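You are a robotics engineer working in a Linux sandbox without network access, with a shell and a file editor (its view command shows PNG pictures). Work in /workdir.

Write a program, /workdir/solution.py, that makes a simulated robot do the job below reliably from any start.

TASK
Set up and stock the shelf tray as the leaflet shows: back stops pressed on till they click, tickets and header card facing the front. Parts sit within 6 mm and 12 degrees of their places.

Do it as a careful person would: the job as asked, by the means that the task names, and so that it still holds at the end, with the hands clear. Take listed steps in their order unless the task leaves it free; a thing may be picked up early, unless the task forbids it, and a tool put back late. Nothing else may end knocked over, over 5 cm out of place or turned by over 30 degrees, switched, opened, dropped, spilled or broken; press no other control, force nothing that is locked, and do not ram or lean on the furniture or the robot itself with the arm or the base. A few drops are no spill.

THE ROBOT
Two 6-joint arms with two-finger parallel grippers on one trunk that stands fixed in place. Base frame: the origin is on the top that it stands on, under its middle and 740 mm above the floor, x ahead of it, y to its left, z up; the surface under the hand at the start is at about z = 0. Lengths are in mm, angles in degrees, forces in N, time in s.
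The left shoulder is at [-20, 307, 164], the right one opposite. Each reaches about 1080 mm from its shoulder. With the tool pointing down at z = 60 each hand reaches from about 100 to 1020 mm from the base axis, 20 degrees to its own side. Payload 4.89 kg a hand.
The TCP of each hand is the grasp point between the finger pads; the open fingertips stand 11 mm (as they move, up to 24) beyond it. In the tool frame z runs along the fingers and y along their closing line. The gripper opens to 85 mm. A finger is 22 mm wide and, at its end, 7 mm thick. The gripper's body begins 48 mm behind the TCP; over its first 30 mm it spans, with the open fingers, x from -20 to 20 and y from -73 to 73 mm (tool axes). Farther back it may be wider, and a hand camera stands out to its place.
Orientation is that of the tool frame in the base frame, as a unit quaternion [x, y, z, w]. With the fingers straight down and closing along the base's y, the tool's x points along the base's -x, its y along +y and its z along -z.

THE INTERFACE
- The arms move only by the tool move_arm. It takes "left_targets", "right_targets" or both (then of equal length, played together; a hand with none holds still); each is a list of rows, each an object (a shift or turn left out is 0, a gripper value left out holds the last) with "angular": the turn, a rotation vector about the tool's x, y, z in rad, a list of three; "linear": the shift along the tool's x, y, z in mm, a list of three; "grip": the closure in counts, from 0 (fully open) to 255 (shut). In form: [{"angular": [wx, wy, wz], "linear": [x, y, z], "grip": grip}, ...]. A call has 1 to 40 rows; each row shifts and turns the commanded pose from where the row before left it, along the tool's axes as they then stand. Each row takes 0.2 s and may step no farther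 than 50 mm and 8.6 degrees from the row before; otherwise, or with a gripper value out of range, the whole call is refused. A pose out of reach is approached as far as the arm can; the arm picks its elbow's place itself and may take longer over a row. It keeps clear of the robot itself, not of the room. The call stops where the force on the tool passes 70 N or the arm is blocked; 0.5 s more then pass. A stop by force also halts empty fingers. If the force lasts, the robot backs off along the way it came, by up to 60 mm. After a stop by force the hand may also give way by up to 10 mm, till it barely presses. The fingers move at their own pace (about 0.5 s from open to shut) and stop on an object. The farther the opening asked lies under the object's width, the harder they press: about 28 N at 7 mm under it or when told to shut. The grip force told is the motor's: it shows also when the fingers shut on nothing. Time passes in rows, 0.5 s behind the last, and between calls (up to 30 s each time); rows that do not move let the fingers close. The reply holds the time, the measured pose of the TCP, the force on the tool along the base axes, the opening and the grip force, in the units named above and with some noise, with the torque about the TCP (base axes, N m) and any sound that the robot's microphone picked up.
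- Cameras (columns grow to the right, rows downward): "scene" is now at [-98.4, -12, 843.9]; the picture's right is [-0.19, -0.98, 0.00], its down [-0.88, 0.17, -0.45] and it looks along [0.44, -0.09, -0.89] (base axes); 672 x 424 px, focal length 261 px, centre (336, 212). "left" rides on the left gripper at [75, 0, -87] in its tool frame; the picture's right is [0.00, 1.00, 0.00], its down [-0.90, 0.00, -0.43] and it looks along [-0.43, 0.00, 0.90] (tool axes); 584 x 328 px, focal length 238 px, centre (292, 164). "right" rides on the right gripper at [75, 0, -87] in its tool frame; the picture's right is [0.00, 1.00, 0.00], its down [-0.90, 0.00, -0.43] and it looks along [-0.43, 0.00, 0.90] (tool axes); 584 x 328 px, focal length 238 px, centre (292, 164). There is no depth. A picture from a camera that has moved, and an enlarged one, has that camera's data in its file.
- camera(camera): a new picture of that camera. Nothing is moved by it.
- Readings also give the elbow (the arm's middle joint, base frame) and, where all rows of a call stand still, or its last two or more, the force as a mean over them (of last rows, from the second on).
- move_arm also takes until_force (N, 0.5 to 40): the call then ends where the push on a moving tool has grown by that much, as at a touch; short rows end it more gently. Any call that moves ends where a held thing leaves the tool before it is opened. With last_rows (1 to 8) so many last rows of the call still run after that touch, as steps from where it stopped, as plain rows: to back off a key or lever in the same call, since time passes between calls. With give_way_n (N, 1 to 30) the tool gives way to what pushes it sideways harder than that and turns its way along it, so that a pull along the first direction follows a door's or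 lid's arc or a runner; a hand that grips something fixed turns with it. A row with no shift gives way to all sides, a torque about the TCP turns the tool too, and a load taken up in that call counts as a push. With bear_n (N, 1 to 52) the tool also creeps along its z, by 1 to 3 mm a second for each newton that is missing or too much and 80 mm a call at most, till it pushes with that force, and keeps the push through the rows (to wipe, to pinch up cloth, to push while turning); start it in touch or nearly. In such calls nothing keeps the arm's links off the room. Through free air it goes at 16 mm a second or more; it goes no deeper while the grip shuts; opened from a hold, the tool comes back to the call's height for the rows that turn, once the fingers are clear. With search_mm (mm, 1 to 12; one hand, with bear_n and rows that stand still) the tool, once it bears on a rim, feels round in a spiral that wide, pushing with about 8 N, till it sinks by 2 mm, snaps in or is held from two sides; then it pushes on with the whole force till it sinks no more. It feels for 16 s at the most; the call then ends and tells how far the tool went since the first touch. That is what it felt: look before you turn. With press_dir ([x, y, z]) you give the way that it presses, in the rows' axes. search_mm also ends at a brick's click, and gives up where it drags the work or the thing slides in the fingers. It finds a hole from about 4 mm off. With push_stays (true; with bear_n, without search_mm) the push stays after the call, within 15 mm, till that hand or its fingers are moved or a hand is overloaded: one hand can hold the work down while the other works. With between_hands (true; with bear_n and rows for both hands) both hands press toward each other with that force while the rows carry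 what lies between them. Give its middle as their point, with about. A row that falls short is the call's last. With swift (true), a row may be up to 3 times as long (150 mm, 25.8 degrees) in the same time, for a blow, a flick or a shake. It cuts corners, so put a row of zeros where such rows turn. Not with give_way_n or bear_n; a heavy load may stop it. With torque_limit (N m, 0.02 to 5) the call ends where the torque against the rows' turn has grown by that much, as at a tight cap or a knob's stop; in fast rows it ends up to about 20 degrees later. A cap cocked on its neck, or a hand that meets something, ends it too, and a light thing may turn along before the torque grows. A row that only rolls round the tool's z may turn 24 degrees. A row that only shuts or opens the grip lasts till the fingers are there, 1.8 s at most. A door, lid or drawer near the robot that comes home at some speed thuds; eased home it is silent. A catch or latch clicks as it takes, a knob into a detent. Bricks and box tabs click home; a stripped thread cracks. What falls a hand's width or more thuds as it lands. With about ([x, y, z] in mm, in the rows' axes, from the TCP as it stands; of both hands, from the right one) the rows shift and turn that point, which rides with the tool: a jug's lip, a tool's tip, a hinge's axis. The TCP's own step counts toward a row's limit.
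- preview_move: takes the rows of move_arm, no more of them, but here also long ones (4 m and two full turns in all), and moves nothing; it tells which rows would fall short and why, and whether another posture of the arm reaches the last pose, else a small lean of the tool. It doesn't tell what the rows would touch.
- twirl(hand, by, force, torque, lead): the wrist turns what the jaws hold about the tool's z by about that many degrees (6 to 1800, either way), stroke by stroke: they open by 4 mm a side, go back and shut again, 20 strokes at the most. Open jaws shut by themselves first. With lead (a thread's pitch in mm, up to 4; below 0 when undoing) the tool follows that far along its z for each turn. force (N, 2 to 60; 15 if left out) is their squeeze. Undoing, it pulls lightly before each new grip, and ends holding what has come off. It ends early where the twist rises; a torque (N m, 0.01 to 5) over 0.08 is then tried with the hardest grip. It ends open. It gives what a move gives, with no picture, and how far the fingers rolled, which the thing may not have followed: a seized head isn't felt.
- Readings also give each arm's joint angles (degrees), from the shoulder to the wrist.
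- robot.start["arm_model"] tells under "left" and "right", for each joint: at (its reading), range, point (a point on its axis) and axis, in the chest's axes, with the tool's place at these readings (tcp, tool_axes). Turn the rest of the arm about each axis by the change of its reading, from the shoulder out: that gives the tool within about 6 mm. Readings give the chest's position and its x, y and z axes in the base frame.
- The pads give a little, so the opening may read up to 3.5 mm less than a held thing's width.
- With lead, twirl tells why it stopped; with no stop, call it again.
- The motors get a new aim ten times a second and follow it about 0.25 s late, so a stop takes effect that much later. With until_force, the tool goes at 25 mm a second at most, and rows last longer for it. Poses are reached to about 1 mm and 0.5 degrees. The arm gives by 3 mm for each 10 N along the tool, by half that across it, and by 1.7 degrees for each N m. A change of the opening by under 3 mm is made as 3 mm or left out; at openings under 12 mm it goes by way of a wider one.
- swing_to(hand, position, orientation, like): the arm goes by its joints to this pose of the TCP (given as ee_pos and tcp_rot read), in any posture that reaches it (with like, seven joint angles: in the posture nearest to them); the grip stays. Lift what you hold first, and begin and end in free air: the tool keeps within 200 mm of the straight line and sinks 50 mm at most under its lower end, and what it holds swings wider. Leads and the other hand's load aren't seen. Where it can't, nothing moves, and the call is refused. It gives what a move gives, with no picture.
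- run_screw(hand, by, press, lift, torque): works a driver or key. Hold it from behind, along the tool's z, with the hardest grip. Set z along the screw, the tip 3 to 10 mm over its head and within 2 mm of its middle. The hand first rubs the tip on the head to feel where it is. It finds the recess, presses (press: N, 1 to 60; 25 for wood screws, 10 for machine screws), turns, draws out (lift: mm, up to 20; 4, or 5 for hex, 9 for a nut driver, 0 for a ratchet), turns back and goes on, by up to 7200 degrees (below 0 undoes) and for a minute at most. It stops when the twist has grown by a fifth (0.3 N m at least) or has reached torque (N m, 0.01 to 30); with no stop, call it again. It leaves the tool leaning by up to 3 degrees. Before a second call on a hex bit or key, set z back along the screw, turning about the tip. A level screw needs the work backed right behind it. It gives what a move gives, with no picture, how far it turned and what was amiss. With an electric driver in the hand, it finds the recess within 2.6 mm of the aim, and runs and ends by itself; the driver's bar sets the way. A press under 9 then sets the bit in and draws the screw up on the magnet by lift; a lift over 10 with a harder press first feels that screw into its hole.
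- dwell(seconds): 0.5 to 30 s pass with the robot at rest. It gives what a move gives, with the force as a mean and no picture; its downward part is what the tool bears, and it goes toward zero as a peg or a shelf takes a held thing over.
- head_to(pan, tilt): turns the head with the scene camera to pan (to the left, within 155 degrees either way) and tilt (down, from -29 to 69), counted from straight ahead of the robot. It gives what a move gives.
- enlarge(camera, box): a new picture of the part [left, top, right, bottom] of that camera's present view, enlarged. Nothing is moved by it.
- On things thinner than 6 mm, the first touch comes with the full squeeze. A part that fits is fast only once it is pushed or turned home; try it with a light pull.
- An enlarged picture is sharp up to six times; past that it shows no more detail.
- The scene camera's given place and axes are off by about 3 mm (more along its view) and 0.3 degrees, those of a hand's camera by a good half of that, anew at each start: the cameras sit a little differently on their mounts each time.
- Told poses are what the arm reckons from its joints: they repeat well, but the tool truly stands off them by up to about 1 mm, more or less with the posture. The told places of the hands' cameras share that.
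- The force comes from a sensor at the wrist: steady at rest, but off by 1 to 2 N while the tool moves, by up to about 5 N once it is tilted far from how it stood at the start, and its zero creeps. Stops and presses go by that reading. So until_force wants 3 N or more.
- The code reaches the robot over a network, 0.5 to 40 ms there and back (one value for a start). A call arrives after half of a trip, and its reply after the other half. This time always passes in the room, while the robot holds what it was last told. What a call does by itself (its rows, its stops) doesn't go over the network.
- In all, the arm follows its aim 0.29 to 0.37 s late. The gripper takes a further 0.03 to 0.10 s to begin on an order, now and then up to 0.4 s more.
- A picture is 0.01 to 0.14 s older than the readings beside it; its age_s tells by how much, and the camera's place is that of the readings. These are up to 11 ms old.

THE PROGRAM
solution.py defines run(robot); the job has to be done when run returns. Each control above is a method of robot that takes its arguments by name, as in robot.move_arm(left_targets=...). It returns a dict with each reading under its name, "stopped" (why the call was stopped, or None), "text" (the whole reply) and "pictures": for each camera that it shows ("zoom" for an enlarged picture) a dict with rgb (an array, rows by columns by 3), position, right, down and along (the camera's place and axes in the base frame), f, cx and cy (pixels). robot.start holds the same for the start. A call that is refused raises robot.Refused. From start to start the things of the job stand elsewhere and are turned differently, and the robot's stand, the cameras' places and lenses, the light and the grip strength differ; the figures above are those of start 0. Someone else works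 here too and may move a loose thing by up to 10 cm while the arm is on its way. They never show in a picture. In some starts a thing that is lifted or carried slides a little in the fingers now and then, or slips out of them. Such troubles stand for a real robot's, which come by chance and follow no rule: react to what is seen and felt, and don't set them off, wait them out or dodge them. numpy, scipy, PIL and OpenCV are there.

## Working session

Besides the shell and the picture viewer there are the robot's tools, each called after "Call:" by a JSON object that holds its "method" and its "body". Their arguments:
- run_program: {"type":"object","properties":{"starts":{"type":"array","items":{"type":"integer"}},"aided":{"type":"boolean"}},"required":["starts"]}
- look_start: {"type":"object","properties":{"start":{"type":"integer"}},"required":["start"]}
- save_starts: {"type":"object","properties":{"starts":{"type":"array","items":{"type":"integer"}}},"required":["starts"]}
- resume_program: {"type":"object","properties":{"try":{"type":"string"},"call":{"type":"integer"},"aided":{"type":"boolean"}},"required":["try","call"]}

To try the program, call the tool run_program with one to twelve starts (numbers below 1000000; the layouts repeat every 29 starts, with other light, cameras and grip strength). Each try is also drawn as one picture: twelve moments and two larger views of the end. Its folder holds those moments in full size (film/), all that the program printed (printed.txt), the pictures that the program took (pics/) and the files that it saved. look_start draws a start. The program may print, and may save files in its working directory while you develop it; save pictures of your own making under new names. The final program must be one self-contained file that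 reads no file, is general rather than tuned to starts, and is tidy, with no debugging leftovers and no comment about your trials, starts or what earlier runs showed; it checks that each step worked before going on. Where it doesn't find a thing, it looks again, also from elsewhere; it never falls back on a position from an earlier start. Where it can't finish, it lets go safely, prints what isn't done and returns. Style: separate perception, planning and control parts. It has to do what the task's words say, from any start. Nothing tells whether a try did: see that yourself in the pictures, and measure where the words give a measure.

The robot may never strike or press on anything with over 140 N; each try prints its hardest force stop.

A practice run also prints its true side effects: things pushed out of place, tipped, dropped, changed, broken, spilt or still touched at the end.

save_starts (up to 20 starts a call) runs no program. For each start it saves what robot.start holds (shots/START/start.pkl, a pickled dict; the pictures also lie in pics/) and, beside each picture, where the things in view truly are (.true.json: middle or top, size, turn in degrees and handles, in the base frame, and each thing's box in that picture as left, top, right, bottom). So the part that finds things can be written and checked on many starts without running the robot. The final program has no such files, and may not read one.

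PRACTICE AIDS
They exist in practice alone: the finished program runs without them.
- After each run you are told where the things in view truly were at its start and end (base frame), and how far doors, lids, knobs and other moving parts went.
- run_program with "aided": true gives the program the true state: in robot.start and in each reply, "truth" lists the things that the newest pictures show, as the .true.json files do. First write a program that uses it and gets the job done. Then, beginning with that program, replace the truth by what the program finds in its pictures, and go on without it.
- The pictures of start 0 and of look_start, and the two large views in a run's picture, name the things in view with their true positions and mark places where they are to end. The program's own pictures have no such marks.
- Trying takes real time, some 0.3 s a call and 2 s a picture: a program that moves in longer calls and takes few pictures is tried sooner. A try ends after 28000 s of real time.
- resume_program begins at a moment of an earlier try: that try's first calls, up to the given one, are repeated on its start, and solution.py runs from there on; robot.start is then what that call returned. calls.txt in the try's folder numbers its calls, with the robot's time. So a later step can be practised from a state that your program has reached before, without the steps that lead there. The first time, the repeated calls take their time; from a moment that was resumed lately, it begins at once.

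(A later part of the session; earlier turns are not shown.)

```bash
cd /workdir/dev; cat src/a_geometry.py src/b_kit.py src/b_world.py
```

```text
"""Sets up and stocks the shelf tray as its leaflet shows.

Sections: geometry, the kit, the robot's body, perception, planning, control, the job.
Lengths are in mm, angles in degrees; a pose is a 4 x 4 matrix in the base frame.
"""
import contextlib
import functools
import itertools
from dataclasses import dataclass, field

import cv2
import numpy as np
from scipy import ndimage
from scipy.optimize import least_squares
from scipy.spatial import ConvexHull
from scipy.spatial.transform import Rotation

# =====================================================================================
# GEOMETRY
# =====================================================================================

X, Y, Z = np.eye(3)


def unit(v):
    return v / (np.linalg.norm(v, axis=-1, keepdims=True) + 1e-12)


def frame(rotation=None, position=(0, 0, 0)):
    pose = np.eye(4)
    if rotation is not None:
        pose[:3, :3] = rotation
    pose[:3, 3] = position
    return pose


def shift(x=0.0, y=0.0, z=0.0):
    return frame(position=(x, y, z))


def turn(axis, degrees):
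    return frame(cv2.Rodrigues(np.radians(degrees) * np.asarray(axis, float))[0])


def inverse(pose):
    return frame(pose[:3, :3].T, -pose[:3, :3].T @ pose[:3, 3])


def apply(pose, points):
    return np.asarray(points, float) @ pose[:3, :3].T + pose[:3, 3]


def rotation_vector(pose):
    return Rotation.from_matrix(pose[:3, :3]).as_rotvec()


def heading(pose):
    return np.degrees(np.arctan2(pose[1, 0], pose[0, 0]))


def difference(a, b):
    """Distance and angle between two poses."""
    return (np.linalg.norm(a[:3, 3] - b[:3, 3]),
            np.degrees(np.linalg.norm(rotation_vector(inverse(a) @ b))))


def nudge(step):
    """The pose for a small step: three shifts, then a rotation vector in degrees."""
    return frame(cv2.Rodrigues(np.radians(np.asarray(step[3:], float)))[0], step[:3])


def between(a, b, share):
    """The pose that lies this share of the way from a to b."""
    spin = cv2.Rodrigues(rotation_vector(inverse(a) @ b) * share)[0]
    return frame(a[:3, :3] @ spin, a[:3, 3] + (b[:3, 3] - a[:3, 3]) * share)


DOWN = turn(Y, 180)


class Boxes:
    """A set of oriented boxes, for clearances and for lines of sight."""

    def __init__(self, centres, axes, halves):
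        self.centres, self.axes, self.halves = centres, axes, halves

    @classmethod
    def spanning(cls, *spans):
        """Boxes from (x0, x1, y0, y1, z0, z1) spans."""
        spans = np.array(spans, float).reshape(-1, 3, 2)
        return cls(spans.mean(2), np.tile(np.eye(3), (len(spans), 1, 1)),
                   np.abs(spans[..., 1] - spans[..., 0]) / 2)

    @classmethod
    def joined(cls, sets):
        sets = [cls.spanning(), *sets]
        return cls(*(np.concatenate([getattr(s, name) for s in sets])
                     for name in ("centres", "axes", "halves")))

    def __len__(self):
        return len(self.centres)

    def __getitem__(self, rows):
        return Boxes(self.centres[rows], self.axes[rows], self.halves[rows])

    def at(self, pose):
        return Boxes(apply(pose, self.centres), pose[:3, :3] @ self.axes, self.halves)

    def grown(self, by):
        return Boxes(self.centres, self.axes, self.halves + by)

    def corners(self):
        signs = np.array(list(itertools.product((-1, 1), repeat=3)))
        return self.centres[:, None] + (signs * self.halves[:, None]) @ self.axes.transpose(0, 2, 1)

    def local(self, points):
        """Points in the axes of each box: (boxes, points, 3)."""
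        return (points[None] - self.centres[:, None]) @ self.axes

    def distance(self, points):
        """Signed distance from each point to the nearest box."""
        out = np.abs(self.local(points)) - self.halves[:, None]
        gaps = np.linalg.norm(np.maximum(out, 0), axis=2) + np.minimum(out.max(2), 0)
        return gaps.min(0, initial=1e9)

    def hide(self, points, eye):
        """Which points cannot be seen from the eye."""
        start = self.local(points)
        ray = self.local(eye[None]) - start
        ray[np.abs(ray) < 1e-9] = 1e-9
        a, b = (-self.halves[:, None] - start) / ray, (self.halves[:, None] - start) / ray
        enter, leave = np.minimum(a, b).max(2), np.maximum(a, b).min(2)
        return ((enter < leave) & (leave > 0) & (leave < 1)).any(0)

    def clearance(self, other, limit=40.0):
        """Smallest gap to the other boxes by separating axes; the limit if it is wider."""
        if not len(self) or not len(other):
            return limit
        out = np.maximum(np.abs(other.local(self.centres)) - other.halves[:, None], 0)
        j, i = np.nonzero(np.linalg.norm(out, axis=2) < np.linalg.norm(self.halves, axis=1) + limit)
        if not len(i):
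            return limit
        a, b = self.axes[i].transpose(0, 2, 1), other.axes[j].transpose(0, 2, 1)
        crossed = np.cross(a[:, :, None], b[:, None]).reshape(-1, 9, 3)
        crossed[np.linalg.norm(crossed, axis=2) < 1e-3] = Z
        axes = np.concatenate([a, b, unit(crossed)], 1)
        gaps = (np.abs(axes @ (self.centres[i] - other.centres[j])[..., None])
                - np.abs(axes @ self.axes[i]) @ self.halves[i][..., None]
                - np.abs(axes @ other.axes[j]) @ other.halves[j][..., None])
        return min(limit, gaps.max(1).min())


def convex_edges(corners):
    """Edges of a convex body as (start, end, normal of one face, normal of the other)."""
    hull = ConvexHull(corners)
    edges = []
    for i, neighbours in enumerate(hull.neighbors):
        for j in neighbours:
            if j > i and hull.equations[i, :3] @ hull.equations[j, :3] < 0.999:
                a, b = np.intersect1d(hull.simplices[i], hull.simplices[j])
                edges.append((hull.points[a], hull.points[b], hull.equations[i, :3], hull.equations[j, :3]))
    return edges


class Outline:
    """Points along the edges of convex bodies, with the faces that meet there."""

    def __init__(self, bodies, spacing=3.0, lines=()):
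        rows = []
        edges = [edge for body in bodies for edge in convex_edges(body)] + list(lines)
        for a, b, one, other in edges:
            length = np.linalg.norm(b - a)
            count = int(np.clip(length / spacing, 3, 40))
            margin = min(1.5 / length, 0.3)
            rows += [(a + (b - a) * s, (b - a) / length, one, other)
                     for s in np.linspace(margin, 1 - margin, count)]
        self.points, self.tangents, self.one, self.other = np.array(rows).transpose(1, 0, 2)


# =====================================================================================
# THE KIT, as the leaflet draws it. A part's frame lies in its middle, with x along its
# length and z up; its front looks along -y. Other things have theirs on the underside.
# =====================================================================================

COLOURS = ("purple", "green", "red")        # of the lanes, left to right, seen from the front
LANE = 74.1                                 # from one lane to the next
PLATE_TOP, HOLDER_TOP = 12.0, 8.0


class Shape:
    """A rigid body: boxes for clearances and sight, an outline for fitting to pictures."""

    def __init__(self, spans, bodies=None, lines=(), spacing=3.0):
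        self.boxes = spans if isinstance(spans, Boxes) else Boxes.spanning(*spans)
        self.bodies = self.boxes.corners() if bodies is None else np.array(bodies, float)
        self.outline = Outline(self.bodies, spacing, lines)
        self.corners = self.bodies.reshape(-1, 3)
        self.size = np.ptp(self.corners, axis=0)


@dataclass(eq=False)
class Kind:
    name: str
    shape: Shape
    colours: tuple                          # that it comes in
    rests: tuple = (frame(),)               # ways to stay on the bare table
    has_front: bool = False
    slots: tuple = ()

    @property
    def height(self):
        return self.shape.size[2]


@dataclass(eq=False)
class Slot:
    """A place for a part on the plate or in a holder."""
    kind: Kind
    floor: np.ndarray
    rim: float                              # how far what takes the part stands above the floor
    colour: str = None

    @property
    def seat(self):
        return self.floor @ shift(z=self.kind.height / 2)


def centred(length, depth, height):
    return (-length / 2, length / 2, -depth / 2, depth / 2, -height / 2, height / 2)


def footed(length, depth, height):
    return (-length / 2, length / 2, -depth / 2, depth / 2, 0, height)


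FLAT = (shift(z=2) @ turn(X, 90),)
STOP = Kind("back stop", Shape([(-17, 17, -10, 10, -36, -20.2), (-21.8, 21.8, -3.8, 3.8, -20, 35.8)], spacing=2),
            ("orange",), (shift(z=36), shift(z=7.8) @ turn(X, 96)))
DIVIDER = Kind("divider", Shape(
    [(-60, 60, -2, 2, -27.5, 12.5), (-52, 52, -2, 2, 12, 20), (-45, 45, -2, 2, 12, 27.5)],
    [[(s * x, y, z) for s in (-1, 1) for y in (-2, 2) for x, z in ((60, -27.5), (60, 12.5), (45, 27.5))]]),
    ("grey",), FLAT)
FENCE = Kind("fence", Shape([centred(226, 4, 36)]), ("grey",), FLAT)
CARTON = Kind("carton", Shape([centred(58, 42, 88)]), COLOURS,
              (shift(z=44), shift(z=21) @ turn(X, 90), shift(z=29) @ turn(Y, 90)))
TICKET = Kind("ticket", Shape([centred(50, 4, 32)], spacing=2), COLOURS, FLAT, True)
HEADER = Kind("header card", Shape([centred(200, 4, 130)]), ("teal",), FLAT + (shift(z=2) @ turn(X, -90),), True)
PARTS = (STOP, DIVIDER, FENCE, CARTON, TICKET, HEADER)


def slot_walls(slot, play, wall):
    """The block round a slot."""
    length, depth = slot.kind.shape.size[:2] + 2 * (np.array(play) + wall)
    return Boxes.spanning(footed(length, depth, slot.rim)).at(slot.floor)


def plate_kind():
    """The plate. Its slots are in the order of the leaflet's steps."""
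    def row(kind, y, rim, lanes=(0,), degrees=0):
        return [Slot(kind, shift(k * LANE, y, PLATE_TOP) @ turn(Z, degrees), rim, colour)
                for k, colour in zip(lanes, itertools.cycle(kind.colours))]

    slots = (row(STOP, 0.6, 8, (-1, 0, 1)) + row(DIVIDER, 8.5, 12, (-1.5, -0.5, 0.5, 1.5), 90) + row(FENCE, -62, 12)
             + row(CARTON, -33, 0, (-1, 0, 1)) + row(TICKET, -85.6, 8, (-1, 0, 1)) + row(HEADER, 84, 24))
    boxes, lines = [Boxes.spanning(footed(270, 190, PLATE_TOP))], []
    for slot in slots:
        if slot.kind is STOP:
            boxes.append(Boxes.spanning(footed(23.8, 9.8, 7.5)).at(slot.floor))
        elif slot.kind is not CARTON:
            wall, mouth = (4, 4.1) if slot.kind is HEADER else (3, 3.7)
            boxes.append(slot_walls(slot, (0.5, 0.5), wall))
            half = slot.kind.shape.size[0] / 2 + 0.5
            lines += [(*apply(slot.floor, [(-half, y, slot.rim), (half, y, slot.rim)]), Z, Z) for y in (-mouth, mouth)]
    return Kind("plate", Shape(Boxes.joined(boxes), lines=lines, spacing=4.0), ("grey",), slots=slots)


def holder_kind(kind, length, depth, rim, places):
    slots = [Slot(kind, shift(x, y, HOLDER_TOP), rim) for x, y in places]
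    boxes = [Boxes.spanning(footed(length, depth, HOLDER_TOP))] + [slot_walls(slot, (3, 1.2), 4.2) for slot in slots]
    return Kind(f"{kind.name} holder", Shape(Boxes.joined(boxes), spacing=4.0), ("wood",), slots=slots)


PLATE = plate_kind()
HOLDERS = (holder_kind(HEADER, 225, 60, 32, [(0, 0)]),
           holder_kind(DIVIDER, 150, 140, 12, [(0, y) for y in (-51, -17, 17, 51)]),
           holder_kind(FENCE, 250, 45, 12, [(0, 0)]),
           holder_kind(TICKET, 230, 40, 12, [(x, 0) for x in (-75, 0, 75)]))
LEAFLET = Kind("leaflet", Shape(Boxes.spanning(centred(420, 5, 326)).at(shift(z=133) @ turn(X, -36))), ("grey",))
STOCK_BOX = Kind("stock box", Shape([footed(110, 65, 75)]), ("yellow",))


@dataclass(eq=False)
class Thing:
    kind: Kind
    colour: str
    pose: np.ndarray = field(default_factory=frame)
    carrier: "Thing" = None                 # the plate or holder that it sits in
    slot: Slot = None
    found: bool = False                     # whether its pose is known
    doubtful: bool = False                  # whether it may be turned over, for all that its print has told

    @property
    def name(self):
        return f"{self.colour} {self.kind.name}" if len(self.kind.colours) > 1 else self.kind.name

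    @property
    def boxes(self):
        return self.kind.shape.boxes.at(self.pose)

    @property
    def position(self):
        return self.pose[:3, 3]


def whole_kit():
    """All that belongs on the table, what is easiest to find first."""
    kit = [Thing(kind, colour) for kind in (LEAFLET, STOCK_BOX, STOCK_BOX, PLATE, HOLDERS[0], CARTON, *HOLDERS[1:],
                                            STOP, STOP, STOP) for colour in kind.colours]
    return kit + [Thing(slot.kind, None, slot.seat, holder, slot, doubtful=slot.kind.has_front)
                  for holder in kit if holder.kind in HOLDERS for slot in holder.kind.slots]


class World:
    """What is known about the things on the table."""

    def __init__(self, table):
        self.table = table                  # its spans in x and y
        self.kit = whole_kit()
        self.plate = next(thing for thing in self.kit if thing.kind is PLATE)

    @property
    def things(self):
        return [thing for thing in self.kit if thing.found]

    @property
    def missing(self):
        return [thing for thing in self.kit if not thing.found and thing.carrier is None]

    @property
    def loose_parts(self):
        return [thing for thing in self.things if thing.kind in PARTS and thing.carrier is not self.plate]

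    def riders(self, carrier):
        return [thing for thing in self.kit if thing.carrier is carrier]

    def sitting_in(self, slot):
        return next((thing for thing in self.kit if thing.slot is slot), None)

    def move(self, thing, pose):
        for rider in self.riders(thing):
            rider.pose, rider.found = pose @ inverse(thing.pose) @ rider.pose, True
        thing.pose, thing.found = pose, True

    def lose(self, thing):
        for lost in [thing] + self.riders(thing):
            lost.found = False

    def obstacles(self, *without):
        return Boxes.joined([MAST_FOOT] + [thing.boxes for thing in self.things if thing not in without])

    def room(self):
        """The table's top, and the walls that may stand behind it and to its left."""
        (_, far), (_, left) = self.table
        return Boxes.spanning((-2000, 2000, -2000, 2000, -100, 0), (-2000, 2000, left + 35, 2000, 0, 2000),
                              (max(far, 820) + 35, 2000, -2000, 2000, 0, 2000))
```

```bash
cd /workdir/dev; cat src/c_body.py src/d_look.py
```

```text
# =====================================================================================
# THE ROBOT'S BODY. The left arm mirrors the right one; joints are the six that move.
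# =====================================================================================

SIDES = ("left", "right")
MIRROR = np.diag([1.0, -1.0, 1.0, 1.0])
SHOULDER = np.array([60.0, -420.0, 164.0])
UPPER_ARM, FOREARM, WRIST_OFFSET, WRIST, HAND = 425.0, 392.0, 134.0, 100.0, 242.0
JOINT_RANGES = np.array([(-170, 170), (-95, 112), (2, 164), (-66, 273), (-170, 170), (-175, 175)])
OPEN = 85.2
CAMERA_MOUNT = frame(np.array([(0, 1, 0), (-0.9027, 0, -0.4302), (-0.4302, 0, 0.9027)]).T, (75, 0, -87.5))


def other(side):
    return SIDES[side == "left"]


def mirrored(side, pose):
    return MIRROR @ pose @ MIRROR if side == "left" else pose


def base_of(side):
    return mirrored(side, frame(position=SHOULDER))[:3, 3]


class Balls:
    """A set of spheres."""

    def __init__(self, centres, radii):
        self.centres, self.radii = centres, radii

    @classmethod
    def along(cls, *links):
        """Spheres along (start, end, radius, count) links."""
        return cls(np.concatenate([np.linspace(a, b, count) for a, b, _, count in links]),
                   np.concatenate([np.full(count, radius) for _, _, radius, count in links]))

    @classmethod
    def joined(cls, sets):
        return cls(np.concatenate([s.centres for s in sets]), np.concatenate([s.radii for s in sets]))

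    def __getitem__(self, rows):
        return Balls(self.centres[rows], self.radii[rows])

    def clearance(self, other):
        if isinstance(other, Boxes):
            return (other.distance(self.centres) - self.radii).min()
        return (np.linalg.norm(self.centres[:, None] - other.centres, axis=2)
                - self.radii[:, None] - other.radii).min()

    def hide(self, points, eye, margin=0.0):
        """Which points cannot be seen from the eye."""
        lengths = np.linalg.norm(points - eye, axis=1)
        depths = np.clip(unit(points - eye) @ (self.centres - eye).T, 0, lengths[:, None])
        return (((self.centres - eye) ** 2).sum(1) - depths ** 2 < (self.radii + margin) ** 2).any(1)


MAST = Balls.along(((-15, 0, 94), (-175, 0, 820), 20, 30))
TRUNK = Balls.joined([MAST, Balls(np.array([(-135.0, 0, 850)]), np.array([75.0]))])
MAST_FOOT = Boxes.spanning((-105, 73, -25, 25, 88, 109), (-48, 48, -48, 48, 0, 60), (-35, 35, -35, 35, 60, 88))


def link_spheres():
    """An arm's spheres, as steps from the shoulder: up, aside, and along upper arm, forearm, wrist and hand."""
    up, aside, upper, fore, wrist, down = np.eye(6)
    root, elbow = 138 * aside, UPPER_ARM * upper
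    fore_end = elbow + FOREARM * fore
    hinge = fore_end + WRIST_OFFSET * aside
    flange = hinge + WRIST * wrist
    return Balls.along(
        (-150 * up, 20 * up, 64, 5), (96 * aside - 5 * upper, root, 83.5, 1), (40 * aside, 160 * aside, 62, 4),
        (root, elbow + root, 52, 13), (elbow + 27 * aside, elbow + 150 * aside, 58, 4),
        (elbow + 7 * aside - 25 * fore, elbow + 7 * aside + 90 * fore, 60, 4),
        (elbow + 7 * aside + 130 * fore, fore_end + 7 * aside, 42, 9), (fore_end - 13 * aside, hinge, 42, 5),
        (hinge - 12 * wrist, flange + 10 * wrist, 42, 5), (flange - 20 * down, flange + 80 * down, 42, 5))


class Posture:
    """An arm at given joint angles: its tool's pose and its links."""

    SPHERES = link_spheres()
    ROOT, SHOULDER, BEYOND, FOREARM, WRIST = slice(0, 23), slice(5, 10), slice(10, None), slice(27, 37), slice(40, None)

    def __init__(self, side, joints):
        self.side, self.joints = side, np.asarray(joints, float)
        pan, lift, bend, pitch, lean, _ = np.radians(self.joints)
        ahead, aside = np.array([(np.cos(pan), np.sin(pan), 0), (-np.sin(pan), np.cos(pan), 0)])
        upper, fore, wrist, above = (np.sin(a) * ahead + np.cos(a) * Z for a in (
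            lift, lift + bend, lift + bend - pitch + np.pi / 2, lift + bend - pitch))
        down = -above * np.sin(lean) + aside * np.cos(lean)
        steps = np.array([Z, aside, upper, fore, wrist, down])
        tcp = SHOULDER + np.array([0, WRIST_OFFSET, UPPER_ARM, FOREARM, WRIST, HAND]) @ steps
        tool = frame(np.column_stack([-wrist, np.cross(wrist, down), down]), tcp)
        self.tool = mirrored(side, tool @ turn(Z, self.joints[5]))
        self.links = Balls((SHOULDER + self.SPHERES.centres @ steps) * (1, -1 if side == "left" else 1, 1),
                           self.SPHERES.radii)

    @classmethod
    def reaching(cls, side, pose):
        """The elbow-up posture that puts the tool there, or None."""
        pose = mirrored(side, pose)
        down = pose[:3, 2]
        flange = pose[:3, 3] - HAND * down - SHOULDER
        radius = np.hypot(*flange[:2])
        if radius < WRIST_OFFSET + 10:
            return None
        pan = np.arctan2(flange[1], flange[0]) - np.arcsin(WRIST_OFFSET / radius)
        ahead, aside = np.array([(np.cos(pan), np.sin(pan), 0), (-np.sin(pan), np.cos(pan), 0)])
        wrist = unit(np.cross(down, aside))
        out, up = (flange - WRIST * wrist) @ ahead, (flange - WRIST * wrist)[2]
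        cosine = (out ** 2 + up ** 2 - UPPER_ARM ** 2 - FOREARM ** 2) / (2 * UPPER_ARM * FOREARM)
        if abs(cosine) > 0.97 or abs(down @ aside) > 0.93:
            return None
        bend = np.arccos(cosine)
        lift = np.arctan2(out, up) - np.arctan2(FOREARM * np.sin(bend), UPPER_ARM + FOREARM * cosine)
        joints = np.degrees([(pan + np.pi) % (2 * np.pi) - np.pi, lift, bend,
                             lift + bend - np.arctan2(-wrist[2], wrist @ ahead), np.arccos(down @ aside),
                             np.arctan2(pose[:3, 0] @ np.cross(wrist, down), -pose[:3, 0] @ wrist)])
        if (joints < JOINT_RANGES[:, 0] + 4).any() or (joints > JOINT_RANGES[:, 1] - 4).any():
            return None
        return cls(side, joints)


def fingertip(gap):
    """How far the fingertips stand beyond the TCP."""
    return np.interp(gap, (5, 25, 45, 65, 85), (24.1, 23.6, 21.6, 17.7, 10.9))


@functools.lru_cache(maxsize=None)
def gripper(gap):
    """The gripper's boxes in the tool's frame."""
    tip, inner = fingertip(gap), gap / 2
    spans = [(-20, 20, -42, 42, -103, -49), (-35, 35, -35, 35, -140, -103),
             (-55, -31, -15, 15, -120, -84), (30, 98, -14, 14, -118, -82)]
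    for half, near, far, back, front in ((11, inner, inner + 7, tip - 37.5, tip),
                                         (8, inner + 5, inner + 13.5, tip - 37.5, tip - 6.5),
                                         (14, inner + 5, inner + 22, tip - 45, tip - 26),
                                         (14, inner + 5, inner + 33, tip - 62, tip - 38),
                                         (18, 20, 63 + gap / 8.5, -85, tip - 60)):
        spans += [(-half, half, s * near, s * far, back, front) for s in (-1, 1)]
    return Boxes.spanning(*spans)


OPEN_HAND = gripper(OPEN)


# =====================================================================================
# PERCEPTION. Things are found by the colours on their faces, then measured by their edges.
# =====================================================================================

TABLE_RGB = np.array([140.0, 110.0, 87.0])      # pictures are balanced so that the table shows like this
FAR = 5000.0

# Each paint is a stretch in the plane of log(red / green) and log(blue / green), and its width.
PAINTS = {
    "table": ((0.175, -0.15), (0.245, -0.225), 0.022),
    "wood": ((0.23, -0.295), (0.38, -0.56), 0.03),
    "grey": ((-0.02, 0.02), (0.11, -0.09), 0.03),
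    "orange": ((0.55, -0.47), (0.72, -0.95), 0.06),
    "red": ((0.40, -0.11), (0.90, -0.27), 0.06),
    "purple": ((0.12, 0.16), (0.28, 0.55), 0.06),
    "green": ((-0.09, -0.42), (-0.40, -0.25), 0.065),
    "teal": ((-0.22, 0.0), (-0.70, 0.06), 0.05),
    "yellow": ((0.06, -0.36), (0.14, -0.65), 0.035),
}
CHROMA_STEP, CHROMA_CELLS = 0.01, 256


def paint_chances():
    """For each paint, how likely it is at each cell of the colour plane."""
    steps = (np.arange(CHROMA_CELLS) - CHROMA_CELLS / 2) * CHROMA_STEP
    cells = np.stack(np.meshgrid(steps, steps, indexing="ij"), -1).reshape(-1, 2)
    odds = {}
    for name, (start, end, width) in PAINTS.items():
        stretch = np.subtract(end, start)
        nearest = start + np.clip((cells - start) @ stretch / (stretch @ stretch), 0, 1)[:, None] * stretch
        odds[name] = (1 + ((cells - nearest) ** 2).sum(1) / (8 * width ** 2)) ** -5
    return {name: (value / (sum(odds.values()) + 1e-3)).astype(np.float32) for name, value in odds.items()}


PAINT_CHANCES = paint_chances()


def camera_pose(picture):
    return frame(np.column_stack([picture[k] for k in ("right", "down", "along")]), picture["position"])


def sample(image, pixels, outside=None):
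    """The image's values at a two-dimensional array of pixel positions."""
    border = {"borderMode": cv2.BORDER_REPLICATE} if outside is None else {"borderValue": outside}
    return cv2.remap(image, (pixels - 0.5).astype(np.float32), None, cv2.INTER_LINEAR, **border)


def table_grid(spans, pitch, height=0.0):
    xs, ys = np.meshgrid(*(np.arange(low, high, pitch) for low, high in spans), indexing="ij")
    return np.stack([xs, ys, np.full(xs.shape, height)], -1)


@dataclass
class Lens:
    """What has been learnt about one camera."""
    trust: float = 1.0
    error: np.ndarray = field(default_factory=lambda: np.zeros(6))      # of its mount, as a nudge
    gains: np.ndarray = field(default_factory=lambda: np.ones(3))
    table_seen: int = 0


class View:
    """One picture, with what the robot itself hides in it."""

    def __init__(self, picture, lens, blockers, arms):
        self.lens, self.blockers, self.arms = lens, blockers, arms
        self.told, self.rgb = camera_pose(picture), np.asarray(picture["rgb"])
        self.pose = self.told @ nudge(lens.error)
        self.focal, self.centre = picture["f"], np.array([picture["cx"], picture["cy"]])
        self.size = np.array(self.rgb.shape[1::-1])

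    @property
    def eye(self):
        return self.pose[:3, 3]

    def project(self, points):
        """Pixels of the points, and how many mm a pixel spans there."""
        local = apply(inverse(self.pose), points)
        scale = np.maximum(local[..., 2], 1e-3) / self.focal
        return local[..., :2] / scale[..., None] + self.centre, scale

    def covers(self, pixels, margin=2):
        return ((pixels > margin) & (pixels < self.size - margin)).all(-1)

    def shows(self, points):
        """Which points lie in the picture and not behind the robot."""
        hidden = self.blockers.hide(points, self.eye) | self.arms.hide(points, self.eye, 10)
        return self.covers(self.project(points)[0]) & ~hidden

    def balance(self):
        """Sets the camera's gains by the table's colour, if this picture shows more of it than any before."""
        points = table_grid(((0, 600), (-480, 480)), 20).reshape(-1, 3)
        columns, rows = self.project(points[self.shows(points)])[0].astype(int).T
        rgb = cv2.blur(self.rgb, (3, 3))[rows, columns].astype(float)
        brown = rgb[(rgb[:, 0] > 1.1 * rgb[:, 1]) & (rgb[:, 1] > 1.1 * rgb[:, 2]) & (rgb[:, 2] > 25)]
        if len(brown) > max(self.lens.table_seen, 40):
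            ratios = np.median(brown / brown[:, 1:2], 0)
            self.lens.gains, self.lens.table_seen = TABLE_RGB / (ratios * np.median(brown[:, 1])), len(brown)

    def tones(self):
        return cv2.GaussianBlur(np.log(self.rgb * self.lens.gains.astype(np.float32) + 25), (0, 0), 0.8)

    def chroma(self):
        """Each pixel's cell in the colour plane."""
        tones = np.log(cv2.GaussianBlur(self.rgb * self.lens.gains.astype(np.float32), (0, 0), 0.7) + 10)
        cells = np.rint((tones[..., ::2] - tones[..., 1:2]) / CHROMA_STEP) + CHROMA_CELLS // 2
        cells[self.rgb.min(2) > 244] = CHROMA_CELLS // 2
        return (np.clip(cells, 0, CHROMA_CELLS - 1) @ (CHROMA_CELLS, 1)).astype(np.uint16)

    def member(self, colours):
        """How likely each pixel is to show one of these paints."""
        return sum(PAINT_CHANCES[colour] for colour in colours)[self.chroma]

    def rays(self):
        """Directions through every other pixel, in the camera's axes."""
        pixels = np.stack(np.meshgrid(*(np.arange(1, size, 2) for size in self.size)), -1)
        return unit(np.dstack([(pixels - self.centre) / self.focal, np.ones(pixels.shape[:2])])).astype(np.float32)

    def depth_of(self, boxes):
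        """How far each ray goes till it meets one of the boxes."""
        depth = np.full(self.rays.shape[:2], FAR, np.float32)
        boxes = boxes.at(inverse(self.pose))
        for corners, centre, axes, half in zip(boxes.corners(), boxes.centres, boxes.axes, boxes.halves):
            if corners[:, 2].max() < 5:
                continue
            pixels = (corners[:, :2] / np.maximum(corners[:, 2:], 1) * self.focal + self.centre) / 2
            (left, top), (right, bottom) = np.clip([pixels.min(0), pixels.max(0) + 1], 0, self.size).astype(int)
            rays = (self.rays[top:bottom, left:right] @ axes.astype(np.float32) + 1e-9).transpose(2, 0, 1)
            a, b = ((centre @ axes + sign * half).astype(np.float32)[:, None, None] / rays for sign in (-1, 1))
            enter, leave = np.minimum(a, b).max(0), np.maximum(a, b).min(0)
            window = depth[top:bottom, left:right]
            np.copyto(window, enter, where=(enter < leave) & (enter > 0) & (enter < window))
        return depth

    def robot_depth(self):
        depth = self.depth_of(self.blockers.grown(2.5))
        for centre, radius in zip(apply(inverse(self.pose), self.arms.centres), self.arms.radii + 12):
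            distance = np.linalg.norm(centre)
            if distance > radius and centre[2] > -radius:
                behind = self.rays @ (centre / distance).astype(np.float32) > np.sqrt(1 - (radius / distance) ** 2)
                depth[behind] = np.minimum(depth[behind], distance - radius)
        return depth


def table_spans(views):
    """How far the table reaches in x and y, by the stretch of its colour that lies between the arms."""
    points = table_grid(((-300, 1100), (-1100, 1100)), 5)
    votes = np.zeros(points.shape[:2])
    for view in views:
        pixels, scale = view.project(points)
        clear = sample(view.robot_depth, pixels / 2, 0) > scale * view.focal
        votes = np.maximum(votes, sample(view.member(["table"]), pixels, 0) * clear)
    patches, _ = ndimage.label(ndimage.binary_opening(votes > 0.6, iterations=3))
    found = points[np.isin(patches, patches[(patches > 0) & (np.abs(points[..., 1]) < 450)])][:, :2]
    return np.percentile(found, (0.1, 99.9), axis=0).T + (-5, 5) if len(found) else None


class Skin:
    """Patches of a thing's faces, as (colours, points, outward normals as long as the patches' areas)."""

    def __init__(self, groups):
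        self.groups = groups
        self.area = sum(np.linalg.norm(normals, axis=1).sum() for _, _, normals in groups)

    @classmethod
    def joined(cls, skins):
        groups = [group for skin in skins for group in skin.groups]
        return cls([(colours, *(np.concatenate([g[k] for g in groups if g[0] == colours]) for k in (1, 2)))
                    for colours in dict.fromkeys(group[0] for group in groups)])

    @classmethod
    def on(cls, boxes, colours, pitch):
        points, normals = [], []
        for centre, axes, half in zip(boxes.centres, boxes.axes, boxes.halves):
            for axis, sign in itertools.product(range(3), (-1, 1)):
                marks = [np.linspace(-1, 1, max(2, round(2 * h / pitch) + 1)) * max(h - 4, 0.87 * h) if h > 4 else [0.0]
                         for h in half]
                marks[axis] = [sign * half[axis]]
                spots = np.array(list(itertools.product(*marks)))
                points.append(centre + spots @ axes.T)
                normals.append(np.tile(sign * axes[:, axis] * 4 * half.prod() / half[axis] / len(spots), (len(spots), 1)))
        points, normals = np.concatenate(points), np.concatenate(normals)
        outside = boxes.distance(points + 0.5 * unit(normals)) > 0.1
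        return cls([(colours, points[outside], normals[outside])])

    def thinned(self):
        """About a third of the patches."""
        rows = [np.random.default_rng(0).random(len(group[1])) < 0.35 for group in self.groups]
        return Skin([(colours, points[r], normals[r]) for (colours, points, normals), r in zip(self.groups, rows)])

    def at(self, pose):
        return Skin([(colours, apply(pose, points), normals @ pose[:3, :3].T) for colours, points, normals in self.groups])


@functools.lru_cache(maxsize=None)
def skin_of(kind, colours):
    boxes = kind.shape.boxes
    pitch = np.sqrt(np.prod(np.sort(kind.shape.size)[1:]) / 30)
    if kind is HEADER:
        return Skin.joined([Skin.on(Boxes.spanning((-100, 100, -2, 2, 20, 65)), colours, 15),
                            Skin.on(Boxes.spanning((-100, 100, -2, 2, -35, 20)), colours + ("grey",), pitch)])
    if kind is PLATE:
        return Skin.on(boxes[[0, -1]], colours, pitch)
    if kind in HOLDERS:
        return Skin.on(boxes[:1], colours + kind.slots[0].kind.colours, 0.8 * pitch)
    return Skin.on(boxes, colours, pitch)


class Sight:
    """What one view tells about things that are not yet accounted for."""

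    def __init__(self, view, world, without=()):
        self.view, self.depth, self.images = view, view.robot_depth.copy(), {}
        (near, far), (right, left) = world.table
        off_table = view.depth_of(Boxes.spanning((near + 10, far - 10, right + 10, left - 10, -1, 0))) == FAR
        self.known = dict.fromkeys(PAINTS, off_table | (self.depth < FAR))
        for thing in world.things:
            if thing not in without:
                self.account_for(thing)

    def account_for(self, thing):
        depth = self.view.depth_of(thing.boxes)
        self.depth, self.images = np.minimum(self.depth, depth + 8), {}
        scale = self.view.project(thing.pose[:3, 3])[1]
        width = 2 * int(np.clip((8 if thing.kind is LEAFLET else 2) / scale, 1, 10)) + 1
        covered = cv2.dilate((depth < FAR).astype(np.uint8), np.ones((width, width), np.uint8)) > 0
        for colour in PAINTS if thing.kind is LEAFLET else (thing.colour, "grey"):
            self.known[colour] = self.known[colour] | covered

    def evidence(self, colours):
        """Two layers: how each pixel speaks for or against a new thing of these colours, and how far it sees."""
        if colours not in self.images:
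            def whole(image):
                return cv2.resize(image.astype(np.float32), tuple(self.view.size), interpolation=cv2.INTER_NEAREST)

            fresh = sum(self.view.member([colour]) * whole(~self.known[colour]) for colour in colours)
            against = 0.4 * (1 - self.view.member(colours)) + 0.6 * self.view.member(["table"])
            self.images[colours] = np.dstack([fresh - against, whole(self.depth)])
        return self.images[colours]


def weigh(sights, skin, poses):
    """For each pose, the area that speaks for it less that against it, and the sum of both."""
    total, seen = np.zeros((2, len(poses)))
    for sight in sights:
        view = sight.view
        local = (inverse(view.pose) @ poses).astype(np.float32)
        rows = np.nonzero(view.covers(view.project(poses[:, :3, 3])[0], -0.6 * view.size[1]))[0]
        for colours, points, normals in skin.groups if len(rows) else ():
            spots = local[rows, :3, :3] @ points.T.astype(np.float32) + local[rows, :3, 3:]
            distances = np.linalg.norm(spots, axis=1)
            areas = np.maximum(-(local[rows, :3, :3] @ normals.T.astype(np.float32) * spots).sum(1) / distances, 0)
            scales = np.maximum(spots[:, 2:], 1) / view.focal
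            layers = sample(sight.evidence(colours), (spots[:, :2] / scales).transpose(0, 2, 1) + view.centre, 0)
            areas *= (distances < layers[..., 1]) * np.minimum(1, 2.5 / scales[:, 0]) * view.lens.trust
            total[rows] += (areas * layers[..., 0]).sum(1)
            seen[rows] += (areas * np.abs(layers[..., 0])).sum(1)
    return total, seen


def merit(sights, skin, poses):
    """Rewards poses that explain much and are contradicted little."""
    total, seen = weigh(sights, skin, poses)
    return total * np.abs(total) / (seen + 1e-6)


def climb(score, poses, freedoms, rounds=18, tries=12, keep=3):
    """Improves each pose by ever smaller random steps, dropping the worst on the way; the best come first."""
    random, best = np.random.default_rng(0), score(poses)
    for scale in np.geomspace(1, 0.04, rounds):
        steps = scale * random.normal(size=(len(poses) * tries, len(freedoms))) @ np.array(freedoms, float)
        trials = np.repeat(poses, tries, 0)
        trials[:, :3, :3] = Rotation.from_rotvec(np.radians(steps[:, 3:])).as_matrix() @ trials[:, :3, :3]
        trials[:, :3, 3] += steps[:, :3]
        scores = score(trials).reshape(-1, tries)
        better = scores.max(1) > best
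        poses = np.where(better[:, None, None], trials[np.arange(len(poses)) * tries + scores.argmax(1)], poses)
        best = np.maximum(best, scores.max(1))
        order = np.argsort(-best)[:max(keep, int(0.8 * len(poses)))]
        poses, best = poses[order], best[order]
    return poses


def hot_spots(sights, colours, spans, height, size, count=14):
    """Where the most unexplained colour gathers at this height."""
    points = table_grid(spans, 8, height)
    heat = np.zeros(points.shape[:2], np.float32)
    for sight in sights:
        layers = sample(sight.evidence(colours), sight.view.project(points)[0], 0)
        heat += np.maximum(layers[..., 0], -0.03) * (np.linalg.norm(points - sight.view.eye, axis=2) < layers[..., 1])
    heat, points, spots = ndimage.gaussian_filter(heat, size / 50).ravel(), points.reshape(-1, 3) * (1, 1, 0), []
    for _ in range(count):
        spots.append(points[np.argmax(heat)])
        heat[np.linalg.norm(points - spots[-1], axis=1) < max(size / 3.5, 35)] = -99
    return spots


@dataclass
class Find:
    pose: np.ndarray
    share: float            # how well the colours agree, from -1 to 1
    looks: float            # about how many clear views show it

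    @classmethod
    def at(cls, sights, skin, pose):
        (total,), (seen,) = weigh(sights, skin, pose[None])
        return cls(pose, total / (seen + 1e-6), 4 * seen / skin.area)

    @property
    def sure(self):
        return self.share > 0.35 and self.looks > 0.12


def polish(sights, skin, pose, size, turns=(0, 0, 0)):
    """The likeliest pose on the table near the given one, which is also tried turned on the spot."""
    starts = np.array([shift(*pose[:3, 3]) @ turn(Z, degrees) @ frame(pose[:3, :3]) for degrees in turns])
    best = climb(functools.partial(merit, sights, skin), starts, on_table(max(6, size / 20), 8), keep=len(turns))
    return Find.at(sights, skin, best[0])


def search(sights, skin, kind, spans, rests=None):
    """The likeliest pose of a thing that rests on the table within these spans."""
    size, starts, rough = kind.shape.size.max(), [], skin.thinned()
    colours, points, _ = max(skin.groups, key=lambda group: np.linalg.norm(group[2], axis=1).sum())
    for rest in rests or kind.rests:
        heights = apply(rest, points)[:, 2]
        x, y, z = apply(rest, points[heights <= np.median(heights) + 4]).mean(0)
        turns = range(0, 180 if rest[2, 2] > 0.9 and kind is not LEAFLET else 360, 15)
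        for spot in hot_spots(sights, colours, spans, z, size):
            poses = np.array([shift(*spot) @ turn(Z, degrees) @ shift(*(size / 8 * np.array(step) - (x, y))) @ rest
                              for degrees in turns for step in ((0, 0), (1, 0), (-1, 0), (0, 1), (0, -1))])
            scores = merit(sights, rough, poses)
            starts += [(scores[i], poses[i]) for i in np.argsort(-scores)[:2]]
    starts = np.array([pose for _, pose in sorted(starts, key=lambda start: -start[0])[:30]])
    best = climb(functools.partial(merit, sights, skin), starts, on_table(max(10, size / 12), 12))[0]
    return polish(sights, skin, best, size, (0, 0, 0, 90, 180, 180, 180, 270))
```

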